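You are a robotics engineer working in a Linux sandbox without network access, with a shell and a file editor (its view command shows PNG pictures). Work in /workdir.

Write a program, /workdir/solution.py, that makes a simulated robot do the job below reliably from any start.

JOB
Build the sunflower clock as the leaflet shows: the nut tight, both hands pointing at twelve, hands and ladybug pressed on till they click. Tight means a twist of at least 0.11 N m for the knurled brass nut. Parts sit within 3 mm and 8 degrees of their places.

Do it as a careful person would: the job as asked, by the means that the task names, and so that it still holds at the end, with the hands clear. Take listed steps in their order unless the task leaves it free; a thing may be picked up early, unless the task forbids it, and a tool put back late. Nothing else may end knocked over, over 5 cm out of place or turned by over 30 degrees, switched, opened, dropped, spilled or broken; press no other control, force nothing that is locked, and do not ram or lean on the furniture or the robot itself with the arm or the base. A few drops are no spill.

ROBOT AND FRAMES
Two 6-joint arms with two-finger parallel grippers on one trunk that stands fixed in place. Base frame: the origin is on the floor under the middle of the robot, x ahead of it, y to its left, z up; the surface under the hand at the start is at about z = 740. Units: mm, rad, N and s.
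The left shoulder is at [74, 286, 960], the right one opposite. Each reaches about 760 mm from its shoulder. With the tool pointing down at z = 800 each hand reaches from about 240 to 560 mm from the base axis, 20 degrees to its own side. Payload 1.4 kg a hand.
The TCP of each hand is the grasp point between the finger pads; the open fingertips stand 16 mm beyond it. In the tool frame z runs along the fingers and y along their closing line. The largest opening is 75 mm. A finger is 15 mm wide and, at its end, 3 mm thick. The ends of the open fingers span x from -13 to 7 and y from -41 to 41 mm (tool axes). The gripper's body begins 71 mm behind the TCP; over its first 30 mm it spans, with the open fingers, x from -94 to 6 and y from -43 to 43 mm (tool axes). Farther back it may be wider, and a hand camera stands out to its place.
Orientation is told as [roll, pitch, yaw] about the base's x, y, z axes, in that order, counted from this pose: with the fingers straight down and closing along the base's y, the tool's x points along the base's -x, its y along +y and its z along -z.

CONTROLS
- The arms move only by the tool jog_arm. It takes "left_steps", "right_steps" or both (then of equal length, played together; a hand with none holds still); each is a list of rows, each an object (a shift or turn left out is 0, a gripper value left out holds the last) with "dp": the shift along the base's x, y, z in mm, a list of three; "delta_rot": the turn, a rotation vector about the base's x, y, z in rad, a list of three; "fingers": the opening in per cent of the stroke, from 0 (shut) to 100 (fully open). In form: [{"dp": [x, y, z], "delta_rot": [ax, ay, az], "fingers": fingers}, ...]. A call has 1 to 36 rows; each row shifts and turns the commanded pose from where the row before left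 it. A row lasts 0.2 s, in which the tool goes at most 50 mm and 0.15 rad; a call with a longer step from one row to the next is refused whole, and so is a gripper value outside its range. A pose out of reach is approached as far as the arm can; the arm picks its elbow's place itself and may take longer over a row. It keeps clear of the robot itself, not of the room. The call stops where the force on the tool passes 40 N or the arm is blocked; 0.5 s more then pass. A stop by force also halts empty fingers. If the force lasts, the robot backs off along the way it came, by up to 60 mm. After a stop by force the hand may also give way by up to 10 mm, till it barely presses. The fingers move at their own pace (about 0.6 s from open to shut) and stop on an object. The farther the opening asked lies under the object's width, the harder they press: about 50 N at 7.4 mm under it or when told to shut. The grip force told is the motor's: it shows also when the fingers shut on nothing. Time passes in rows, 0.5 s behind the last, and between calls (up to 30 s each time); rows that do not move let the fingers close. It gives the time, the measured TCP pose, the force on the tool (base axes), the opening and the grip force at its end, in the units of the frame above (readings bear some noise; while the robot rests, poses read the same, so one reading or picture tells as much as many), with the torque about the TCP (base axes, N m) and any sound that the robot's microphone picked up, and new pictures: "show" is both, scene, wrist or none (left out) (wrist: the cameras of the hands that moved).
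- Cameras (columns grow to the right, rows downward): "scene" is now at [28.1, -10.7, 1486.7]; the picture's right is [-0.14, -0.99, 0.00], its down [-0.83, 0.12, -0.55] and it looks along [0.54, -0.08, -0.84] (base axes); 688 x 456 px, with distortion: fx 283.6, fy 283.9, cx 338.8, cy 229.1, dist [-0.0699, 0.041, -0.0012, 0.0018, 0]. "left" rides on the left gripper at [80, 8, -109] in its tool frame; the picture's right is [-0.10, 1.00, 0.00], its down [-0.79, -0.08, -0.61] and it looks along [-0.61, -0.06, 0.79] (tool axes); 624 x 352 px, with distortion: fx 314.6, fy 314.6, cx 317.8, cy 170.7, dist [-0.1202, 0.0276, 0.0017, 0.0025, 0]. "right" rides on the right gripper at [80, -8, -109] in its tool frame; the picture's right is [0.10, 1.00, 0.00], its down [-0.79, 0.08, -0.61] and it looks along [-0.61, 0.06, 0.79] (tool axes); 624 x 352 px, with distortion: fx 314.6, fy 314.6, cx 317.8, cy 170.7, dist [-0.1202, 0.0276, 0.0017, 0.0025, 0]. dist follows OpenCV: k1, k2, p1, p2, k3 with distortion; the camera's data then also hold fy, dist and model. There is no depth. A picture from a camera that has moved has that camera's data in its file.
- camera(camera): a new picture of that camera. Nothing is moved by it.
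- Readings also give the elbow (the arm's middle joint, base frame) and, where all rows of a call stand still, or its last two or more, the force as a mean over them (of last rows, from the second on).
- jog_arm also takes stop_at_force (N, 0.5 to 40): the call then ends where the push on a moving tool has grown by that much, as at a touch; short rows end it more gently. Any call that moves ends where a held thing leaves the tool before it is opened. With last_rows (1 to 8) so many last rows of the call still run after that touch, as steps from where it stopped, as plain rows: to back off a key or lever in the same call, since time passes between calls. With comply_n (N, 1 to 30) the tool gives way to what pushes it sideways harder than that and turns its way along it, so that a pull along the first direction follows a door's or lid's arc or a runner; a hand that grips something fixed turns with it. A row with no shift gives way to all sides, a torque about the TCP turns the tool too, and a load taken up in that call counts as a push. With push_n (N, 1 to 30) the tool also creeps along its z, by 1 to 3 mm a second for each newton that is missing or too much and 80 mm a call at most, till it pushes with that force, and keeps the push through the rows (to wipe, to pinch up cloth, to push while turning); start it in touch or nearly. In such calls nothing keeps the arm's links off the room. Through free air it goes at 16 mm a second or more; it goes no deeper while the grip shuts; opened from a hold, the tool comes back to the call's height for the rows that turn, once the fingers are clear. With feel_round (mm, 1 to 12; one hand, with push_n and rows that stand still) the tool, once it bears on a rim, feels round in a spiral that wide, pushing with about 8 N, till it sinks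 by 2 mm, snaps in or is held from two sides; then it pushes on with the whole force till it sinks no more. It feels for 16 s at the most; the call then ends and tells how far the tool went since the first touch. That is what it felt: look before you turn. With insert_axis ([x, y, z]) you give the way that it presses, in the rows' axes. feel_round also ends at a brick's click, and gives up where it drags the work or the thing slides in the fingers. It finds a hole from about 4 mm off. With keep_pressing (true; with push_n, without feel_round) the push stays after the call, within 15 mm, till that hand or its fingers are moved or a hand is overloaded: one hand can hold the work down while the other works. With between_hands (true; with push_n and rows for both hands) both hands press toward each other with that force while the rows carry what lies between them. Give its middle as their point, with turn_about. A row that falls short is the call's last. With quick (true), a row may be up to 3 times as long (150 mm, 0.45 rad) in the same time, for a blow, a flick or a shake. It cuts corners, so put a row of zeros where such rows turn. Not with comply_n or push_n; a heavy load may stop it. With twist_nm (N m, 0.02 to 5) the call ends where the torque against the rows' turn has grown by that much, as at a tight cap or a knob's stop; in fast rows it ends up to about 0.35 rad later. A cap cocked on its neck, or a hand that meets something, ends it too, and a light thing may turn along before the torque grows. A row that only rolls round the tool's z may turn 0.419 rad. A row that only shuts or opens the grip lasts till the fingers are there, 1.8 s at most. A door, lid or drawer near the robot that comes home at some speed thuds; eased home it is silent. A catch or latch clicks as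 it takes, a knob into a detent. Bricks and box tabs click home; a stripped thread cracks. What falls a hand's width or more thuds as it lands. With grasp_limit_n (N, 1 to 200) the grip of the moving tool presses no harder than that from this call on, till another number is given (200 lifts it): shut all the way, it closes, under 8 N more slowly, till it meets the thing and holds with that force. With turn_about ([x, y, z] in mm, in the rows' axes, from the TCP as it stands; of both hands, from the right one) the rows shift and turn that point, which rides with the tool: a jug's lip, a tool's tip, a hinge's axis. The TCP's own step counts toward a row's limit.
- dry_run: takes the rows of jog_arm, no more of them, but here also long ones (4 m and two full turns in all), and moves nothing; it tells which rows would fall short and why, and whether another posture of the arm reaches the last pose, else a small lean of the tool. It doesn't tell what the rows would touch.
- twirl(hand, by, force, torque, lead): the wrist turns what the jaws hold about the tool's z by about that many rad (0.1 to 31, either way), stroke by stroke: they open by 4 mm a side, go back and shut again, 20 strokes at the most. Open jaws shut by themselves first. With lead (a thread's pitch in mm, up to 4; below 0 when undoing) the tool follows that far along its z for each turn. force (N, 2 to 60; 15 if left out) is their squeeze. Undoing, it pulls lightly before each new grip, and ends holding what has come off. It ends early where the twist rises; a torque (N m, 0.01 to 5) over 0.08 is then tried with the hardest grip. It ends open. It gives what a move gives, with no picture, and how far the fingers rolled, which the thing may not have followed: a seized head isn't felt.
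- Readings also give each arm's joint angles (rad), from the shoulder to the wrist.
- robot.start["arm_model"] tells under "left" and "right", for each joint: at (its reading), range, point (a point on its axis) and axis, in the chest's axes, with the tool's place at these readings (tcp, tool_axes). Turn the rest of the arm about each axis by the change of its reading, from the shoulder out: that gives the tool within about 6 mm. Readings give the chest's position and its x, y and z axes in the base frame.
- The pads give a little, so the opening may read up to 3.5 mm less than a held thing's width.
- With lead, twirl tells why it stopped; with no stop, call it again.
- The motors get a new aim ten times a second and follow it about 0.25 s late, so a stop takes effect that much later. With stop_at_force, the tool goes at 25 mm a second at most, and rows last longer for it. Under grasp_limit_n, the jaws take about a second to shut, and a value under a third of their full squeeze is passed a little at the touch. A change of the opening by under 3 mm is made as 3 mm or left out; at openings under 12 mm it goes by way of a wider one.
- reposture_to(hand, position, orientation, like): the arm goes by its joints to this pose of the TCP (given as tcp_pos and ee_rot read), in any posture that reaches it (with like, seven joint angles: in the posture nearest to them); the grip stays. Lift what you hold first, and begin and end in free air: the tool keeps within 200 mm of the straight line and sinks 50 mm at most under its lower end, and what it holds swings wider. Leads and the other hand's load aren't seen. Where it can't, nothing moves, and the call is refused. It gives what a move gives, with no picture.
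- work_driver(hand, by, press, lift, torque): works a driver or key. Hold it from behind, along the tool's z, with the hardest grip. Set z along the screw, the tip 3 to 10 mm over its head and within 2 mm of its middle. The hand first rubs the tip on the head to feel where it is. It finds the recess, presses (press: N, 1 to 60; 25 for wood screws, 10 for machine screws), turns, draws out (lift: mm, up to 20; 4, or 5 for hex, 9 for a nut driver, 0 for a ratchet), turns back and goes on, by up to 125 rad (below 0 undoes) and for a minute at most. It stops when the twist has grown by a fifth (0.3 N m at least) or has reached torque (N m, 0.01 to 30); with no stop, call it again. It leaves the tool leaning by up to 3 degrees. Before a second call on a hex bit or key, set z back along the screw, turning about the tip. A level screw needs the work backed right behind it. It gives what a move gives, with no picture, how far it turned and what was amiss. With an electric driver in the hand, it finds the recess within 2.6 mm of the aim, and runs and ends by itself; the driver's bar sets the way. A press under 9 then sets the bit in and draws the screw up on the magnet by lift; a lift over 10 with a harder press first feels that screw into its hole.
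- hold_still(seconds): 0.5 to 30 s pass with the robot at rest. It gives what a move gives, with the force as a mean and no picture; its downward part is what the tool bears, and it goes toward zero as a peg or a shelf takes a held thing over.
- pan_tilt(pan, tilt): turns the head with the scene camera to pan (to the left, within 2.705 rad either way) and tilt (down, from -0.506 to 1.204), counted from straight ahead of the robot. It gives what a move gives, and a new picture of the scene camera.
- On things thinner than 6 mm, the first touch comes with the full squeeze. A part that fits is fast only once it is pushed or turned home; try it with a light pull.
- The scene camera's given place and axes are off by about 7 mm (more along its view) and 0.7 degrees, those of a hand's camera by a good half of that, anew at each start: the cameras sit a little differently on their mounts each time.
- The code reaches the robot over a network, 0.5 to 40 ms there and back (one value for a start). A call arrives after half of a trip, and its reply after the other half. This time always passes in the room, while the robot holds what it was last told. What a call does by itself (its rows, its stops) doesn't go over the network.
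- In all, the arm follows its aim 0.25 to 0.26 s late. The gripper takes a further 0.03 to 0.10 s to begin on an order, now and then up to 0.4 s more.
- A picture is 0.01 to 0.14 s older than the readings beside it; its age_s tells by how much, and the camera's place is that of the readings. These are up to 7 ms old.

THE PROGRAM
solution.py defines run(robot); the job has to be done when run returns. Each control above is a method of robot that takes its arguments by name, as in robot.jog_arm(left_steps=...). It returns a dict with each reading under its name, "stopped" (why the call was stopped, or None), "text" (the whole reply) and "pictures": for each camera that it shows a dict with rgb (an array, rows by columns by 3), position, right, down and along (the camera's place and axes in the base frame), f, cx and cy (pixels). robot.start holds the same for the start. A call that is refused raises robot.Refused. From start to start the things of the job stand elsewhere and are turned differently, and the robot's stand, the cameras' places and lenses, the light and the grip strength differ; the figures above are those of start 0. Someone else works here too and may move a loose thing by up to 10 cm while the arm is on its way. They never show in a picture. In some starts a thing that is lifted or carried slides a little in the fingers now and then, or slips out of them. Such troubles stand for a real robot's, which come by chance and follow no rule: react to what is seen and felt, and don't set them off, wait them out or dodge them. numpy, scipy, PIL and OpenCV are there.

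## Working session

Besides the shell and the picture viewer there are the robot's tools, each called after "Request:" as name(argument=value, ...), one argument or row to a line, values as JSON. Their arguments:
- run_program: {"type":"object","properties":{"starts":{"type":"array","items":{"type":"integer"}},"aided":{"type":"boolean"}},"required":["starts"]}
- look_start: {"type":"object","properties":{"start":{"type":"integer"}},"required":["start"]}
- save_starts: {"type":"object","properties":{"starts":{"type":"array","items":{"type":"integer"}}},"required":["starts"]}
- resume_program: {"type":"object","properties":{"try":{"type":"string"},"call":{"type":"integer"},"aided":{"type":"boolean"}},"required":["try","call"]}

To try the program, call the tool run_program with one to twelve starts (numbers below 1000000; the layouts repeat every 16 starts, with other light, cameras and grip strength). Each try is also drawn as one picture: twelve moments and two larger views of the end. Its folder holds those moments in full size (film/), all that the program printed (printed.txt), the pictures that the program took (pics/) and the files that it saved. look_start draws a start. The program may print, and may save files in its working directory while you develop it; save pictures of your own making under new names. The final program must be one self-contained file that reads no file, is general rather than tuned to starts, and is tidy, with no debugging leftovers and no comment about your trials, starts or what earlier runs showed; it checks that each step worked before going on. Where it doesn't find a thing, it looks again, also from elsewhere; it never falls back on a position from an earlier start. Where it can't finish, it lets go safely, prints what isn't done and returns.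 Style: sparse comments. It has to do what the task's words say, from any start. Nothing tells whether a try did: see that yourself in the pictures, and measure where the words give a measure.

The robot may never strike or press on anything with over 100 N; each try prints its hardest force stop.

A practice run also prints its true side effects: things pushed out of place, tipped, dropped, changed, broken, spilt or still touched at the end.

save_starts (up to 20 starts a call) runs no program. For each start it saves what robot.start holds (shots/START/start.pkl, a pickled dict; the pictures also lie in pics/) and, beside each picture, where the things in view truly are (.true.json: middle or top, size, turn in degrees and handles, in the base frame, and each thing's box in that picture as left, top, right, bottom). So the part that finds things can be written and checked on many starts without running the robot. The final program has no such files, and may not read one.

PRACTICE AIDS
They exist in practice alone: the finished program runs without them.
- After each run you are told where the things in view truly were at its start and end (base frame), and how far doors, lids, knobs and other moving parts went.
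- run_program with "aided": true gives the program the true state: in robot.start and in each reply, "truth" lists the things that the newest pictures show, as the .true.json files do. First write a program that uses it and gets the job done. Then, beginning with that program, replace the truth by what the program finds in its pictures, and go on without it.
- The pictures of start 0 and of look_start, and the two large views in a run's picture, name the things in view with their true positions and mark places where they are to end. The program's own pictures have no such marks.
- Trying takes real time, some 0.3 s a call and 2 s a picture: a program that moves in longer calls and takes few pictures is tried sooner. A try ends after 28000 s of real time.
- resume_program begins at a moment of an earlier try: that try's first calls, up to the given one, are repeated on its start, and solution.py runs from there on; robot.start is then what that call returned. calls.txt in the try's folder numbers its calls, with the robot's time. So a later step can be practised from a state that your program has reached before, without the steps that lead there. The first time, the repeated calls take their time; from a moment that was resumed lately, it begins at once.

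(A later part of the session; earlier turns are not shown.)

```bash
cd /workdir && cat src/70_hands.py
```

```text
# ---------------------------------------------------------------- handling parts

class Hands(Planner):
    """The part in hand is held, and H is its pose in the tool's frame."""

    def opening(self, arm, U, width, things):
        """The widest opening that keeps the fingers well clear at the pose U."""
        rooms = {w: min(4, gap(apply(U, arm.points(w)), things)) for w in np.minimum(75, width + np.array([16, 12, 8]))}
        return float(max(rooms, key=rooms.get))

    def close_in(self, arm, U):
        for _ in range(2):
            arm.line(U, step=10)
            miss = (arm.T - U)[:3, 3]
            if abs(miss[2]) < 1.5 and norm(miss) < 3:
                return
        if norm(miss) > 4.5:
            raise Trouble("the fingers don't get down to their place")

    def take(self, thing, way):
        """Grips the thing; gives False if it lies otherwise than planned."""
        arm, pitch, yaw = way
        G, width, planned = hold(thing.kind, pitch, yaw), HOLDS[thing.kind][yaw][2], thing.T
        self.travel(arm, stand_off(planned @ G), min(75, width + 16), show=True)
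        if not self.rescan(arm.view(), thing):
            raise Trouble("the %s isn't where it was" % thing.kind)
        moved = untwist(inv(planned @ G) @ thing.T @ G)
        if norm(moved[:3]) > 22 or norm(moved[3:]) > 0.3 or not self.takes(thing, thing.T, [way]):
            return False
        opening = self.opening(arm, thing.T @ G, width, self.obstacles(thing))
        arm.line(stand_off(thing.T @ G, 22), opening=opening, show=True)
        found = self.pin_down(arm.view(), thing, thing.T)
        if not found.good(0.35, 12):
            raise Trouble("the %s isn't under the fingers" % thing.kind)
        thing.T = found.T
        self.close_in(arm, thing.T @ G)
        H = inv(arm.T) @ thing.T
        log("   miss", untwist(G @ H) * DEG)  #D
        H[1, 3] -= (H @ G)[1, 3]
        arm.grip(0, show=True)
        if abs(arm.width - width + 1) > 3.5:
            raise Trouble("the fingers missed the %s" % thing.kind)
        found = self.pin_down(arm.view(), thing, arm.T @ H, reaches=(6, 4, 3, 2, 2), sigma=[2, 2, 0.3, 0.015, 0.015, 0.08])
        self.held, self.H, self.way = thing, inv(arm.T) @ found.T if found.good(0.35, 12) else H, way
        thing.racked = False
        self.loose.remove(thing)
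        return True

    def let_go(self, arm, lift=40):
        """Opens, rises and looks."""
        width = HOLDS[self.held.kind][self.way[2]][2] if self.held else arm.width
        near = [(s, T) for s, T in self.obstacles() if gap(apply(arm.T, arm.points(width + 3)), [(s, T)]) > 0.5]
        self.held = None
        arm.grip(self.opening(arm, arm.T, width, near))
        arm.line(raised(arm.T, lift), show=True)

    def put_down(self, arm, T):
        thing = self.held
        self.travel(arm, raised(T, 22) @ inv(self.H), show=True)
        self.check_grip(arm, arm.view())
        path = arm.straight(arm.T, T @ inv(self.H), 8)
        self.touch(arm, path + path[-1:], 1.5)
        thing.T = levelled(arm.T @ self.H, T[2, 3])
        self.let_go(arm)
        self.loose.append(thing)
        found = self.pin_down(arm.view(), thing, thing.T)
        if not found.good(0.4, 12):
            raise Trouble("the %s isn't where it was put down" % thing.kind)
        thing.T = found.T

    def touch(self, arm, path, push, **options):
        """Follows a path that may end in contact, with a push at its end."""
        why = arm.follow(path, free=False, push=np.r_[np.zeros(len(path)), push / 2, push][2:], **options)
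        if why:
            raise Trouble("the %s arm was stopped: %s" % (arm.side, why))

    def check_grip(self, arm, view):
        """Takes note if the part has slid in the fingers."""
        if arm.width < HOLDS[self.held.kind][self.way[2]][2] / 2:
            raise Trouble("the %s has slipped out" % self.held.kind)
        T, P = arm.T @ self.H, self.held.shape.points
        P = P[view.within(view.project(apply(T, P)))]
        found = self.pin_down(view, self.held, T, reaches=(5, 3, 2, 2), sigma=[1.5, 1.5, 1, 0.03, 0.03, 0.06])
        if not found.good(0.55, 15):
            wide = self.pin_down(view, self.held, T, reaches=(16, 12, 8, 5, 3, 2, 2), sigma=[5, 2, 4, 0.15, 0.15, 0.15])
            found = wide if wide.share > found.share + 0.15 else found
        shift = np.linalg.norm(view.project(apply(found.T, P)) - view.project(apply(T, P)), axis=1).mean()
        if found.good(0.5, 15) and shift > 1.5:
            log("   SLID %.1f px" % shift)  #D
            self.H = inv(arm.T) @ found.T

    def regard(self, arm, far=False):
        """Brings the clock and the part in hand up to date with the newest picture."""
        view = arm.view()
        mine = [(self.held.shape, arm.T @ self.H)] if self.held else []
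        clock = self.clock_in(view, [4, 4, 3, 0.015, 0.015, 0.02 + 0.03 * far], (16, 12) * far + (8, 5, 3, 2, 2), mine)
        if clock is None:
            raise Trouble("the clock isn't where it was")
        self.clock = clock
        if self.held:
            self.check_grip(arm, view)
        return view

    def off(self, arm, seat):
        """The held part's pose as seen from the seat."""
        return inv(self.clock @ seat) @ arm.T @ self.H

    def hover(self, arm, seat, h):
        arm.line(raised(self.clock @ seat, h) @ inv(self.H), show=True)
        self.regard(arm)
        log("  hover", untwist(self.off(arm, seat)) * DEG)  #D

    def approach(self, arm, seat):
        """Brings the held part over its seat; gives the height above the seat of the first ledge to aim for."""
        kind = self.held.kind
        top, first = LEDGES[kind][0] - seat[2, 3], TIGHTEST.get(kind, LEDGES[kind][0]) - seat[2, 3]
        for _ in range(3):
            self.travel(arm, raised(self.clock @ seat, top + 22) @ inv(self.H), show=True)
            self.regard(arm, far=True)
            log("  over", untwist(self.off(arm, seat)) * DEG)  #D
            if norm(self.off(arm, seat)[:2, 3]) < 12:
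                break
        if arm.slack(self.clock @ seat @ inv(self.H)) <= 0 or lean(self.H @ hold(kind, *self.way[1:])) > 0.35:
            raise Trouble("the %s can't be brought to its seat as it is held" % kind)
        self.hover(arm, seat, top + 5)
        if first < top:
            self.hover(arm, seat, first + 4.5)
        return first

    def descend(self, arm, seat, aim, ledge, floor):
        """Aims with the wrist, lowers the part to the ledge with the shoulder alone, and goes on to the floor."""
        goal = self.clock @ seat @ flat(*aim, ledge)
        for _ in range(2):
            q = arm.trimmed(self.H, goal)
            error = np.abs((q - arm.joints) * WRIST * LEVER).max()
            arm.set_wrist(q, 0.3)
            if error < 4:
                break
            arm.jog([{}], show=True)
            self.regard(arm)
            goal = self.clock @ seat @ flat(*aim, ledge)
        log("  wrist", (q - arm.joints) * LEVER)  #D
        q0, lower = arm.joints, (q - arm.joints)[1] + 0.003
        path = [q0 + np.eye(6)[1] * lower * s for s in (0.4, 0.75, 1, 1)]
        entered = arm.chain.fk(path[-1])
        path += arm.straight(entered, raised(goal, floor - ledge) @ inv(self.H), 5)
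        self.touch(arm, path + path[-1:] * 2, 1.5 + 1.5 * (self.held.kind in SNAPS), show=True)
        return self.regard(arm)

    def insert(self, arm, seat, floor=0.0):
        """Lowers the held part into its seat; where it comes to stand on a ledge, tries again close by."""
        kind = self.held.kind
        ledge, ledges = self.approach(arm, seat), [z - seat[2, 3] for z in LEDGES[kind]]
        spots = np.array(list(itertools.product(np.arange(-3, 3.1, 0.25), repeat=2)))
        close = np.linalg.norm(spots[:, None] - spots, axis=2) < 0.75
        sight = unit(inv(self.clock @ seat)[:2, :3] @ (arm.T @ arm.mount)[:3, 2])
        chance = np.exp(-0.5 * (spots @ sight) ** 2 - (spots @ [-sight[1], sight[0]]) ** 2)
        for attempt in range(12):
            arm.heard = ""
            view = self.descend(arm, seat, spots[(close @ chance).argmax()], ledge, floor)
            log("  landed", untwist(self.off(arm, seat)) * DEG, arm.reply[arm.side + "_contact_force"], arm.heard)  #D
            height = self.off(arm, seat)[2, 3]
            level = min(ledges + [floor + (kind in SNAPS)], key=lambda z: abs(z - height))
            if kind == "dial" and level not in ledges[:-1]:
                if self.turn_in(arm, seat):
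                    return
                level = ledges[-1]
            elif level not in ledges:
                if kind not in SNAPS or self.press_home(arm):
                    return
                level = ledges[-1]
            ledge = level
            if kind in SNAPS or abs(height - ledge) > 1.5:
                T = arm.T @ self.H
                ray = T[:3, 3] - view.T[:3, 3]
                self.H = inv(arm.T) @ pose(ray * np.clip(ledge - height, -4, 4) / ray[2]) @ T
            stood = self.off(arm, seat)[:2, 3]
            log("  stood at", stood, "on", ledge)  #D
            chance *= np.where(np.linalg.norm(spots - stood, axis=1) < 0.75, 0.15, 1)
            arm.bear(arm.T, 0, rows=1)
            self.hover(arm, seat, ledge + 5)
        raise Trouble("the %s doesn't go into its seat" % kind)

    def turn_in(self, arm, seat):
        """Turns the dial to and fro till its pin drops in."""
        for swing in (0, 0.05, 0.11, 0.2):
            turns = np.r_[np.arange(0, swing, 0.015), np.arange(swing, -swing, -0.015), np.arange(-swing, 0, 0.03), 0]
            path = [arm.chain.ik(self.clock @ seat @ flat(0, 0, 0, a) @ inv(self.H)) for a in turns]
            if swing:
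                arm.follow(path, free=False, push=2.0, show=True)
                self.regard(arm)
                log("  turned", untwist(self.off(arm, seat)) * DEG)  #D
            if self.off(arm, seat)[2, 3] < 2.5:
                return True
        return False

    def press_home(self, arm):
        """Presses till the part clicks."""
        T = arm.T
        for force in (12, 17, 23, 30):
            if not arm.heard:
                arm.bear(T, force)
                log("  press", force, arm.reply[arm.side + "_contact_force"], arm.heard, (arm.T - T)[:3, 3])  #D
        clicked = bool(arm.heard)
        arm.bear(raised(T, -1.0 * clicked), 0)
        return clicked

    def seated(self, arm, kind, seat):
        """The part's pose on the clock if the newest picture shows it in its seat, else None."""
        view = self.regard(arm)
        others = [(s, self.clock @ T) for s, T in self.built]
        sigma = [1, 1, 0.7, 0.02, 0.06, 0.06] if kind not in SNAPS else [1, 1, 0.3, 0.02, 0.02, 0.1]
        found = refine(view, [(SHAPES[kind], HERE)], self.clock @ seat, sigma, others, (6, 4, 3, 2, 2))
        E = inv(self.clock @ seat) @ found.T
        log("  seated %.2f %d" % (found.share, found.count), untwist(E) * DEG)  #D
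        if found.good(0.2 if kind == "movement" else 0.4, 12) and norm(E[:2, 3]) < 2.8 and abs(E[2, 3]) < 3:
            return seat @ E
        return None

    def install(self, arm, seat):
        kind = self.held.kind
        self.insert(arm, seat)
        if kind not in SNAPS:
            T = raised(arm.T, -max(0.0, self.off(arm, seat)[2, 3]))
            self.touch(arm, [arm.chain.ik(T)] * 2, 3.0)
            arm.bear(arm.T, 0, rows=1)
        self.let_go(arm)
        T = self.seated(arm, kind, seat)
        if T is None:
            arm.line(raised(arm.T, 45), show=True)
            T = self.seated(arm, kind, seat)
        if T is None:
            raise Trouble("the %s isn't in its seat" % kind)
        self.built.append((SHAPES[kind], seat if kind in ("movement", "dial") else T))
        self.open[kind] = [s for s in self.open[kind] if s is not seat]

    def draw(self, thing, arm, G, shift):
        """Draws a thing over the table with a fingertip."""
        planned = thing.T
        self.travel(arm, stand_off(planned @ G), 6, show=True)
        if not self.rescan(arm.view(), thing):
            raise Trouble("the %s isn't where it was" % thing.kind)
        moved = thing.middle - apply(planned, thing.shape.middle)
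        if norm(moved) < 20:
            U = pose(moved) @ planned @ G
            arm.line(raised(U, 10))
            self.touch(arm, arm.straight(arm.T, U, 4) + [arm.chain.ik(U)] * 2, 4.0)
            arm.follow(arm.straight(U, pose(shift) @ U, 8), free=False, push=4.0)
            log("  drawn", (arm.T - U)[:3, 3], shift, arm.reply[arm.side + "_contact_force"])  #D
            thing.T = pose((arm.T - U)[:3, 3] * [1, 1, 0]) @ thing.T
            arm.bear(arm.T, 0, rows=1)
            arm.line(raised(arm.T, 12))
            arm.line(stand_off(arm.T, 55), show=True)
            if not self.rescan(arm.view(), thing):
                raise Trouble("the %s isn't where it was drawn to" % thing.kind)

    def slide(self, way, goal):
        """Slides the clock over the table by its movement."""
        arm, pitch, yaw = way
        G, planned = SEATS["movement"][0] @ hold("movement", pitch, yaw), self.clock
        self.travel(arm, stand_off(planned @ G), 68, show=True)
        self.regard(arm, far=True)
        if norm((self.clock - planned)[:2, 3]) > 15:
            return
        arm.line(stand_off(self.clock @ G, 22), show=True)
        self.regard(arm)
        self.close_in(arm, self.clock @ G)
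        arm.grip(0)
        start, H = levelled(self.clock, self.clock[2, 3]), inv(arm.T) @ self.clock
        n = math.ceil(max(norm((goal - start)[:2, 3]) / 8, abs(wrap(heading(goal) - heading(start))) / 0.06))
        arm.follow([arm.chain.ik(T @ inv(H)) for T in between(start, levelled(goal, start[2, 3]), n)], free=False, push=1.5)
        arm.bear(arm.T, 0, rows=1)
        self.clock = levelled(arm.T @ H, start[2, 3])
        self.let_go(arm)
        self.regard(arm, far=True)

    def twist_on(self, arm):
        """The moment with which the nut resists a clockwise turn, friction included."""
        axis = arm.T[:3, 2]
        return float(np.array(arm.reply[arm.side + "_moment"]) @ axis / axis[2])

    def screw(self, arm, pitch):
        """Runs the nut down its thread stroke by stroke, and tightens it."""
        seat, G = SEATS["nut"][0], hold("nut", pitch, 0)
        low, high = self.stroke(arm, pitch, self.clock)
        idle, tried, run = [], 0, 0.0

        def at(yaw, h=0.0):
            return flat(*(self.clock @ seat)[:3, 3], yaw) @ raised(G, h)

        def path(a, b, step, h=0.0):
            return [arm.chain.ik(at(yaw, h)) for yaw in np.linspace(a, b, max(1, math.ceil(abs(b - a) / step)) + 1)[1:]]

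        def now():
            return (low + high) / 2 + wrap(heading(arm.T @ inv(G)) - (low + high) / 2)

        while run < 110:
            arm.glide(arm.straight(arm.T, at(now(), 10), 10) + path(now(), high, 0.14, 10) + [arm.chain.ik(at(high, 9))], opening=42, show=True)
            self.regard(arm)
            self.close_in(arm, at(high))
            arm.grip(0)
            if abs(arm.width - 24.7) > 3.5:
                raise Trouble("the fingers missed the nut")
            while now() - low > 0.25:
                start = now()
                if not tried:
                    why = arm.follow(path(start, low, 0.14), free=False, push=4.0, twist_nm=0.12)
                    run += start - now()
                    log("  stroke %.1f %.2f" % (run, self.twist_on(arm)), why, (inv(at(now())) @ arm.T)[:3, 3])  #D
                    if not why:
                        idle.append(self.twist_on(arm))
                        break
                    tried = 5
                    continue
                arm.follow(path(start, start - 0.15, 0.04) * 1 + [arm.chain.ik(at(start - 0.15))] * 2, free=False, push=8.0)
                extra = self.twist_on(arm) - (np.median(idle) if idle else 0.08)
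                run += start - now()
                log("  slow %.2f %.2f" % (run, extra), arm.heard)  #D
                tried = 5 if extra > 0.09 else tried - 1
                if extra > 0.2:
                    arm.bear(at(now()), 0, rows=2)
                    return self.let_go(arm)
            arm.bear(at(now()), 0, rows=1)
            arm.grip(42)
        raise Trouble("the nut doesn't get tight")
```

```bash
cd /workdir && cat src/60_plan.py && cat dev/h.py dev/rec.py dev/j.py dev/j2.py dev/e3.py
```

```text
# ---------------------------------------------------------------- choosing a way

PITCHES = (0.0, -0.2, -0.35, -0.5, -0.63, -0.75, -0.85, 0.25)
DETOUR = 0.6


@functools.lru_cache(maxsize=None)
def hold(kind, pitch, yaw):
    """The tool's pose in the frame of the part that it takes."""
    x, z, _ = HOLDS[kind][yaw]
    R = stance((0, 0, 0), yaw, pitch)[:3, :3]
    anchor = 4 if pitch < 0 else -2 if pitch > 0 else 0
    return pose(np.array([x, 0, z + 3 * abs(math.sin(pitch))]) - R @ [anchor, 0, TIP], R)


def foremost(scores, n=4):
    """The best few ways of each arm."""
    ranked = sorted(scores, key=scores.get, reverse=True)
    return [way for side in SIDE for way in [w for w in ranked if w[0].side == side][:n]]


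def beyond(P, points):
    """How far points of the plane lie outside the hull of others."""
    walls = ConvexHull(points[:, :2]).equations
    return (P[..., :2] @ walls[:, :2].T + walls[:, 2]).max(-1)


def apart(P, things):
    return np.min([np.full(P.shape[:-1], 99.0)] + [beyond(P, apply(T, b)) for s, T in things for b in s.blocks], axis=0)


def between(A, B, n):
    """Level poses from A to B, A left out."""
    turn = wrap(heading(B) - heading(A))
    return [flat(*(A + (B - A) * s)[:3, 3], heading(A) + turn * s) for s in np.arange(1, n + 1) / n]


def fingertip(arm, p, lean_, spin):
    """The pose of the shut tool that leans outward and has its tip at p."""
    return stance(p, arm.bearing(p), -lean_) @ flat(0, 0, -TIP, spin)


class Planner(Bench):
    """A way is (arm, pitch, yaw): the tool's lean about its closing line, and its heading on the part."""

    def rate(self, kind, T, way, things, lift=50):
        """How well a way serves for the part at the pose T; None if it doesn't."""
        arm, pitch, yaw = way
        U, width = T @ hold(kind, pitch, yaw), HOLDS[kind][yaw][2]
        slack = arm.slack(U, width + 16)
        if slack > 0.012:
            slack = min(slack, arm.slack(raised(U, lift)), arm.slack(stand_off(U), width + 16))
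        if slack <= 0.012:
            return None
        points = arm.points(width + 8)
        if apply(U, points[-18:])[:, 2].min() < TABLE + 6:
            return None
        room = min(gap(apply(V, points), things) for V in (U, stand_off(U, 20)))
        if room < 0.5:
            return None
        awkward = 0.1 * abs(math.sin(yaw)) * (kind in SNAPS) + 0.1 * (width > 60)
        return 2.5 * min(slack - 0.08, 0) + 0.04 * min(room - 5, 0) - 0.5 * pitch ** 2 - 0.1 * abs(pitch) - awkward

    def ways(self, kind):
        return list(itertools.product(self.arms, PITCHES, HOLDS[kind]))

    def takes(self, thing, T, ways=None):
        things = [(s, U) for s, U in self.obstacles(thing) if norm((U - T)[:2, 3]) < s.radius + 200]
        rated = ((way, self.rate(thing.kind, T, way, things)) for way in ways or self.ways(thing.kind))
        return {way: score for way, score in rated if score is not None}

    def puts(self, kind, seat, clock, things):
        if kind == "nut":
            spans = {(arm, pitch): np.ptp(self.stroke(arm, pitch, clock)) for arm in self.arms for pitch in PITCHES}
            return {way: 0.15 * min(spans[way[:2]] - 2.5, 0) - 2 * way[1] ** 2 for way in self.ways(kind) if spans[way[:2]] > 0.5}
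        lift = LEDGES[kind][0] - seat[2, 3] + 25
        rated = ((way, self.rate(kind, clock @ seat, way, things, lift)) for way in self.ways(kind))
        return {way: score - 1.5 * way[1] ** 2 for way, score in rated if score is not None}

    def stroke(self, arm, pitch, clock):
        """The widest span of headings through which the arm can turn the nut."""
        seat, G = levelled(clock, TABLE) @ SEATS["nut"][0], hold("nut", pitch, 0)
        yaws = arm.bearing(seat[:3, 3]) + np.arange(-2.2, 2.21, 0.1)
        free = [all(arm.slack(flat(*seat[:3, 3], a) @ raised(G, h)) > 0.035 for h in (0, 35)) for a in yaws]
        spans = [[a for a, _ in group] for ok, group in itertools.groupby(zip(yaws, free), lambda pair: pair[1]) if ok]
        widest = max(spans, key=len, default=[0])
        return widest[0], widest[-1]

    def places(self, thing):
        """Points of the table that have room for the thing's middle, the nearest to the clock first."""
        x, y = np.meshgrid(np.arange(250, 620, 20.0), np.arange(-560, 500, 20.0))
        P, size = np.c_[x.ravel(), y.ravel()], thing.shape.bound
        taken = self.obstacles(thing) + [(SHAPES[k], self.clock @ s) for k in self.open for s in self.open[k]]
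        room = np.minimum(apart(P, taken), -beyond(P, self.ground))
        order = np.argsort(np.hypot(*(P - [380, self.clock[1, 3]]).T) - 4 * np.minimum(room, size + 30))
        return [P[k] for k in order if room[k] > size + 4]

    def relay(self, thing, takes, puts):
        """The score of a way and a pose on the table to bring the thing to, from where one of the puts can take it."""
        options = []
        for n, place in enumerate(self.places(thing)):
            if len({k for *_, k in options}) > 7:
                break
            for yaw in ANY:
                T = flat(*place, TABLE, yaw) @ pose(-thing.shape.middle * [1, 1, 0])
                there = self.takes(thing, T, foremost(takes))
                onward = self.takes(thing, T, foremost(puts)) if there else None
                if onward:
                    way = max(there, key=lambda w: there[w] + takes[w])
                    score = 0.3 * there[way] + takes[way] + max(onward[w] + puts[w] for w in onward) - 0.002 * n
                    options.append((score - DETOUR, way, T, n))
        return max(options, key=lambda option: option[0], default=(-9, None, None, 0))[:3]

    def plan(self, kind):
        """The next move for this kind: the thing, a seat, a way to take it, and a pose on the table if it goes by one."""
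        things, seats = [t for t in self.loose if t.kind == kind], self.open[kind]
        if not things:
            raise Trouble("no %s is to be seen" % kind)
        takes = [self.takes(t, t.T) for t in things]
        puts = [self.puts(kind, s, self.clock, self.obstacles()) for s in seats]
        direct = [[max(((a[w] + b[w], w) for w in a if w in b), key=lambda pair: pair[0], default=(-9, None))
                   for b in puts] for a in takes]
        relayed = np.add.outer(*([max(a.values(), default=-3) for a in rated] for rated in (takes, puts))) - DETOUR
        worth = np.maximum(relayed, [[score for score, _ in row] for row in direct])

        def urge(pair):
            i, j = pair
            way = direct[i][j][1] if worth[i, j] > relayed[i, j] else max(takes[i], key=takes[i].get, default=None)
            return worth[i, j] + (way is not None and 0.6 * (not way[0].parked))

        i, j = max(zip(*linear_sum_assignment(-worth)), key=urge)
        score, way = direct[i][j]
        if takes[i] and puts[j] and score < relayed[i, j]:
            other, carry, T = self.relay(things[i], takes[i], puts[j])
            if other > score:
                return things[i], seats[j], carry, T
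        return things[i], seats[j], way, None

    def pull(self, thing):
        """The best way to draw a thing nearer with a fingertip: score, arm, the tool's pose on it, and the shift."""
        others = [(s, U) for s, U in self.obstacles(thing) if s is not STAND and norm((U - thing.T)[:2, 3]) < s.radius + 330]
        outline_, options = apply(thing.T, thing.shape.points[::4]), []
        near, top = PRESS_AT[thing.kind]
        for arm in self.arms:
            out = unit((thing.middle - arm.chain.base) * [1, 1, 0])
            tip = np.r_[(thing.middle - near * out)[:2], thing.T[2, 3] + top]
            tools = [fingertip(arm, tip, a, spin) for a in (0.3, 0.45, 0.6, 0.75, 0.9, 1.0) for spin in SIDES]
            tools = [U for U in tools if min(arm.slack(V, 0) for V in (U, raised(U, 25), stand_off(U))) > 0.025]
            for turn in (0, 0.3, -0.3, 0.6, -0.6, 0.9, -0.9):
                lane, fit_ = -about(2, turn) @ out, tools
                for length in (25, 45) if thing.T[2, 3] > TABLE + 12 else range(20, 161, 20):
                    fit_ = [U for U in fit_ if arm.slack(pose(lane * length) @ U, 0) > 0.02 and
                            all(gap(apply(pose(lane * d) @ U, arm.points(0)), others) > 5 for d in (length - 20, length))]
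                    if not fit_ or apart(outline_ + lane * length, others).min() < 3:
                        break
                    takes = self.takes(thing, pose(lane * length) @ thing.T)
                    left = norm((thing.middle + lane * length - arm.chain.base)[:2])
                    score = max(takes.values(), default=-left / 400) - 0.001 * length - 0.05 * abs(turn)
                    options.append((score, arm, inv(thing.T) @ fit_[0], lane * length))
        return max(options, key=lambda option: option[0], default=(-9, None, None, None))

    def strain(self, clock):
        """How far beyond easy reach the open seats would lie."""
        total = 0.0
        for kind, seats in self.open.items():
            arms = self.arms
            if kind in ON_RACK:
                arms = [min(arms, key=lambda arm: norm(self.rack[:3, 3] - arm.chain.base))]
            for seat in seats:
                p = apply(clock @ seat, SHAPES[kind].middle * (kind not in ON_RACK))
                reach = min(norm((p - arm.chain.base)[:2]) for arm in arms)
                total += (max(0, reach - (440 if kind in ON_RACK else 490), 3 * (265 - p[0])) / 50) ** 2
        return total

    def better_place(self):
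        """A way to take the clock by its movement and a pose to slide it to, where its open seats are nearer; or None."""
        clock, seat = levelled(self.clock, TABLE), SEATS["movement"][0]
        mine = [(s, T) for s, T in self.built if s is not SHAPES["movement"]]
        others = self.obstacles()[len(self.built):]
        outline_ = np.vstack([apply(T, s.points[s.points[:, 2] < 0.1][::3]) for s, T in mine])
        goals = [flat(*(clock[:3, 3] + [x, y, 0]), heading(clock) + a)
                 for x in range(-140, 1, 20) for y in range(-120, 121, 20) for a in (0, 0.4, -0.4, 0.9, -0.9, 1.5, -1.5)]
        costs = [self.strain(T) + norm((T - clock)[:2, 3]) / 100 + abs(wrap(heading(T) - heading(clock))) for T in goals]
        here = self.puts("movement", seat, clock, [(s, clock @ T) for s, T in mine] + others)
        most = 0.7 * self.strain(clock) - 0.5
        for k in [k for k in np.argsort(costs) if costs[k] < most][:250]:
            swept = np.array([apply(T, outline_) for T in between(clock, goals[k], 6)])
            if beyond(swept[-1], self.ground).max() < 3 and apart(swept, others).min() > min(10, apart(apply(clock, outline_), others).min()):
                for way in sorted(here, key=here.get, reverse=True):
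                    if all(self.rate("movement", T @ seat, way, others) is not None for T in between(clock, goals[k], 4)):
                        return way, goals[k]
        return None


import sys,time,pickle,os;sys.path.insert(0,'/workdir/dev');import rec
np.set_printoptions(precision=1,suppress=True,linewidth=200)
DEG=np.array([1,1,1,57.3,57.3,57.3]);REC=None
def log(*a):
    if REC is not None: print('[%d]'%REC.n,*a,file=REC.txt,flush=True)
    elif os.environ.get('V'): print(*a)
def truth(reply):
    out=[]
    for t in reply.get('truth',[]):
        n=t['name'];c=t['centre'];y=math.radians(t['yaw'])
        k=[k for k in ('back','movement','orange petal','yellow petal','leaf','dial') if k in n][0]
        if k=='back': T=flat(c[0],c[1],740,y+math.pi/2)@flat(48.5,0,0)
        elif k in('movement','dial'): T=flat(c[0],c[1],740+24*(k=='dial'),y+math.pi/2)
        else: T=flat(c[0],c[1],740,y)@flat(-24 if k=='leaf' else -21.5,0,0)
        out.append((k,T))
    return out
NAMED={**SHAPES,'nuttop':NUT_TOP,'stand':STAND,'leaflet':LEAFLET}
class Pk(pickle.Pickler):
    def persistent_id(s,o):
        if isinstance(o,Shape): return ('shape',[k for k,v in NAMED.items() if v is o][0])
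        if isinstance(o,rec.Rec): return ('robot',)
        if isinstance(o,type) and o.__name__ in('Job','Hands','Planner','Arm','Chain','Thing'): return ('class',o.__name__)
        if isinstance(o,dict) and 'pictures' in o: return ('reply',)
class Un(pickle.Unpickler):
    def persistent_load(s,p): return NAMED[p[1]] if p[0]=='shape' else REC if p[0]=='robot' else globals()[p[1]] if p[0]=='class' else None
def snapshot(job):
    if REC is None: return
    import io;b=io.BytesIO();Pk(b).dump(job);REC.note('job',b.getvalue())
def restore(folder,n):
    import io;return Un(io.BytesIO([o for k,t,name,kw,o in rec.load(folder) if name=='note' and k==n][-1])).load()
if 'run' in globals():
  _run=run
  def run(robot):
    global REC
    REC=rec.Rec(robot);REC.txt=open('log.txt','w');t0=time.time()
    try:
        if os.path.exists('/workdir/dev/resume.txt') and robot.start['t']>0:
            folder,n=open('/workdir/dev/resume.txt').read().split();job=restore(folder,int(n));REC.n=int(n)
            for a in job.arms: a.reply=robot.start
            job.work()
        else: _run(REC)
    finally: print('real %.0f s, %d calls'%(time.time()-t0,REC.n))
import pickle,time,cv2,numpy as np
class Rec:
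    def __init__(s,r):
        s._r=r;s.start=r.start;s.Refused=r.Refused;s.f=open('log.pkl','wb');s.tag='';s.n=0;s.extra=None;s.save('start',{},r.start)
    def save(s,name,kw,o):
        o=dict(o);o['pictures']={k:{**p,'rgb':cv2.imencode('.png',p['rgb'],[16,1])[1]} for k,p in o.get('pictures',{}).items()}
        pickle.dump((s.n,s.tag,name,kw,o),s.f);s.f.flush()
    def note(s,what,x): pickle.dump((s.n,s.tag,'note',what,x),s.f)
    def __getattr__(s,name):
        fn=getattr(s._r,name)
        def call(**kw):
            o=fn(**kw);s.n+=1;s.save(name,kw,o);return o
        return call
def load(path):
    out=[]
    with open(path+'/log.pkl','rb') as f:
        while 1:
            try: out.append(pickle.load(f))
            except EOFError: return out
def unpack(o):
    return {**o,'pictures':{k:{**p,'rgb':cv2.imdecode(p['rgb'],1)} for k,p in o['pictures'].items()}}
# j.py run first last: joints, and the aim integrated from the rows
exec(open('/workdir/dev/off.py').read())
d=glob.glob('/workdir/runs/%s*'%sys.argv[1])[0];L=[x for x in rec.load(d) if x[2]!='note'];a,b=int(sys.argv[2]),int(sys.argv[3])
st=L[0][4];C={s:Chain(st['arm_model'][s],np.array(st['chest position'])) for s in SIDE};aim={s:tool_pose(st,s) for s in SIDE};q={s:C[s].ik(aim[s]) for s in SIDE}
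for n,tag,name,kw,o in L[1:]:
  for s in SIDE:
    rows=kw.get(s+'_steps')
    if not rows: continue
    A0=aim[s];Q0=q[s]
    for r in rows: aim[s]=pose(aim[s][:3,3]+r.get('dp',0),rot(r.get('delta_rot',[0,0,0]))@aim[s][:3,:3])
    q[s]=C[s].ik(tool_pose(o,s));D=aim[s]@inv(A0)
    B=pose(C[s].fk(Q0)[:3,3]+(aim[s]-A0)[:3,3],D[:3,:3]@C[s].fk(Q0)[:3,:3])
    if a<=n<=b: print(n,s[0],len(rows),'elb %.2f'%q[s][2],'moved',(q[s]-Q0)*1e3,'asked',(C[s].ik(B)-Q0)*1e3,'lead',(C[s].ik(aim[s])-q[s])*1e3,o['stopped'] or '')
exec(open('/workdir/dev/off.py').read())
d=glob.glob('/workdir/runs/%s*'%sys.argv[1])[0];L=[x for x in rec.load(d) if x[2]!='note'];a,b=int(sys.argv[2]),int(sys.argv[3])
st=L[0][4];C={s:Chain(st['arm_model'][s],np.array(st['chest position'])) for s in SIDE};aim={s:tool_pose(st,s) for s in SIDE}
def jac(c,q):
    T=c.fk(q);return np.array([np.r_[(c.fk(q+d)-T)[:3,3]/1e3,rotvec(c.fk(q+d)[:3,:3]@T[:3,:3].T)] for d in np.eye(6)*1e-4])/1e-4
acc=[]
for i,(n,tag,name,kw,o) in enumerate(L[1:],1):
  for s in SIDE:
    rows=kw.get(s+'_steps')
    if not rows: continue
    for r in rows: aim[s]=pose(aim[s][:3,3]+r.get('dp',0),rot(r.get('delta_rot',[0,0,0]))@aim[s][:3,:3])
    c=C[s];q=c.ik(tool_pose(o,s));w=np.r_[o.get(s+'_mean force',o[s+'_contact_force']),o[s+'_moment']];lead=-jac(c,q)@w/STIFFNESS
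    if any(rows): acc=[]
    acc.append((q,lead))
    if a<=n<=b and (i+1==len(L) or any(L[i+1][3].get(s+'_steps',[1]))):
        q,lead=np.mean(acc,0);T=c.fk(q+lead);R=about(2,-q[0])
        print(n,'elb %.2f'%q[2],'lead by force',lead*1e3,'by rows',(c.ik(aim[s])-q)*1e3,'resid',R@(T-aim[s])[:3,3],R@rotvec(T[:3,:3]@aim[s][:3,:3].T)*1e3)
np.set_printoptions(precision=1,suppress=True,linewidth=200)
def log(*a): pass
def snapshot(j): pass
def run(robot):
    A=Arm(robot,'right');rng=np.random.default_rng(0);f=open('log.txt','w')
    J=lambda:np.array(A.reply['right_joint angles'])[JOINTS]
    aim=[A.chain.fk(A.q)]
    def jog(dq,rows=2,still=0):
        q0=J();Q=A.chain.ik(aim[0]);R=[]
        for k in range(1,rows+1):
            T=A.chain.fk(Q+np.array(dq)*k/rows);R.append({'dp':(T-aim[0])[:3,3].tolist(),'delta_rot':rotvec(T[:3,:3]@aim[0][:3,:3].T).tolist()});aim[0]=T
        A.jog(R);s='ask %s moved %s'%((np.array(dq)*1e3).round().astype(int),((J()-q0)*1e3).round().astype(int))
        for k in range(still):
            q0=J();A.jog([{}]);s+=' +%s'%((J()-q0)*1e3).round().astype(int)
        print(s,'lead',((A.chain.ik(aim[0])-J())*1e3).round().astype(int),file=f,flush=True)
    jog(np.zeros(6),1,1)
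    for r in (380,470):
        jog(A.chain.ik(stance((60+r,-300,845),0))-A.chain.ik(aim[0]),10,3)
        for dq in ([0,-60,70,-10,0,0],[0,60,-70,10,0,0],[0,0,40,0,0,0],[0,0,-40,0,0,0],[0,-40,0,0,0,0],[0,40,0,0,0,0],[0,0,0,20,0,0],[0,0,0,-20,0,0],[0,0,0,0,20,0],[0,0,0,0,-20,0],[20,0,0,0,0,0],[-20,0,0,0,0,0]):
            jog(np.array(dq)*1e-3,2,3)
```

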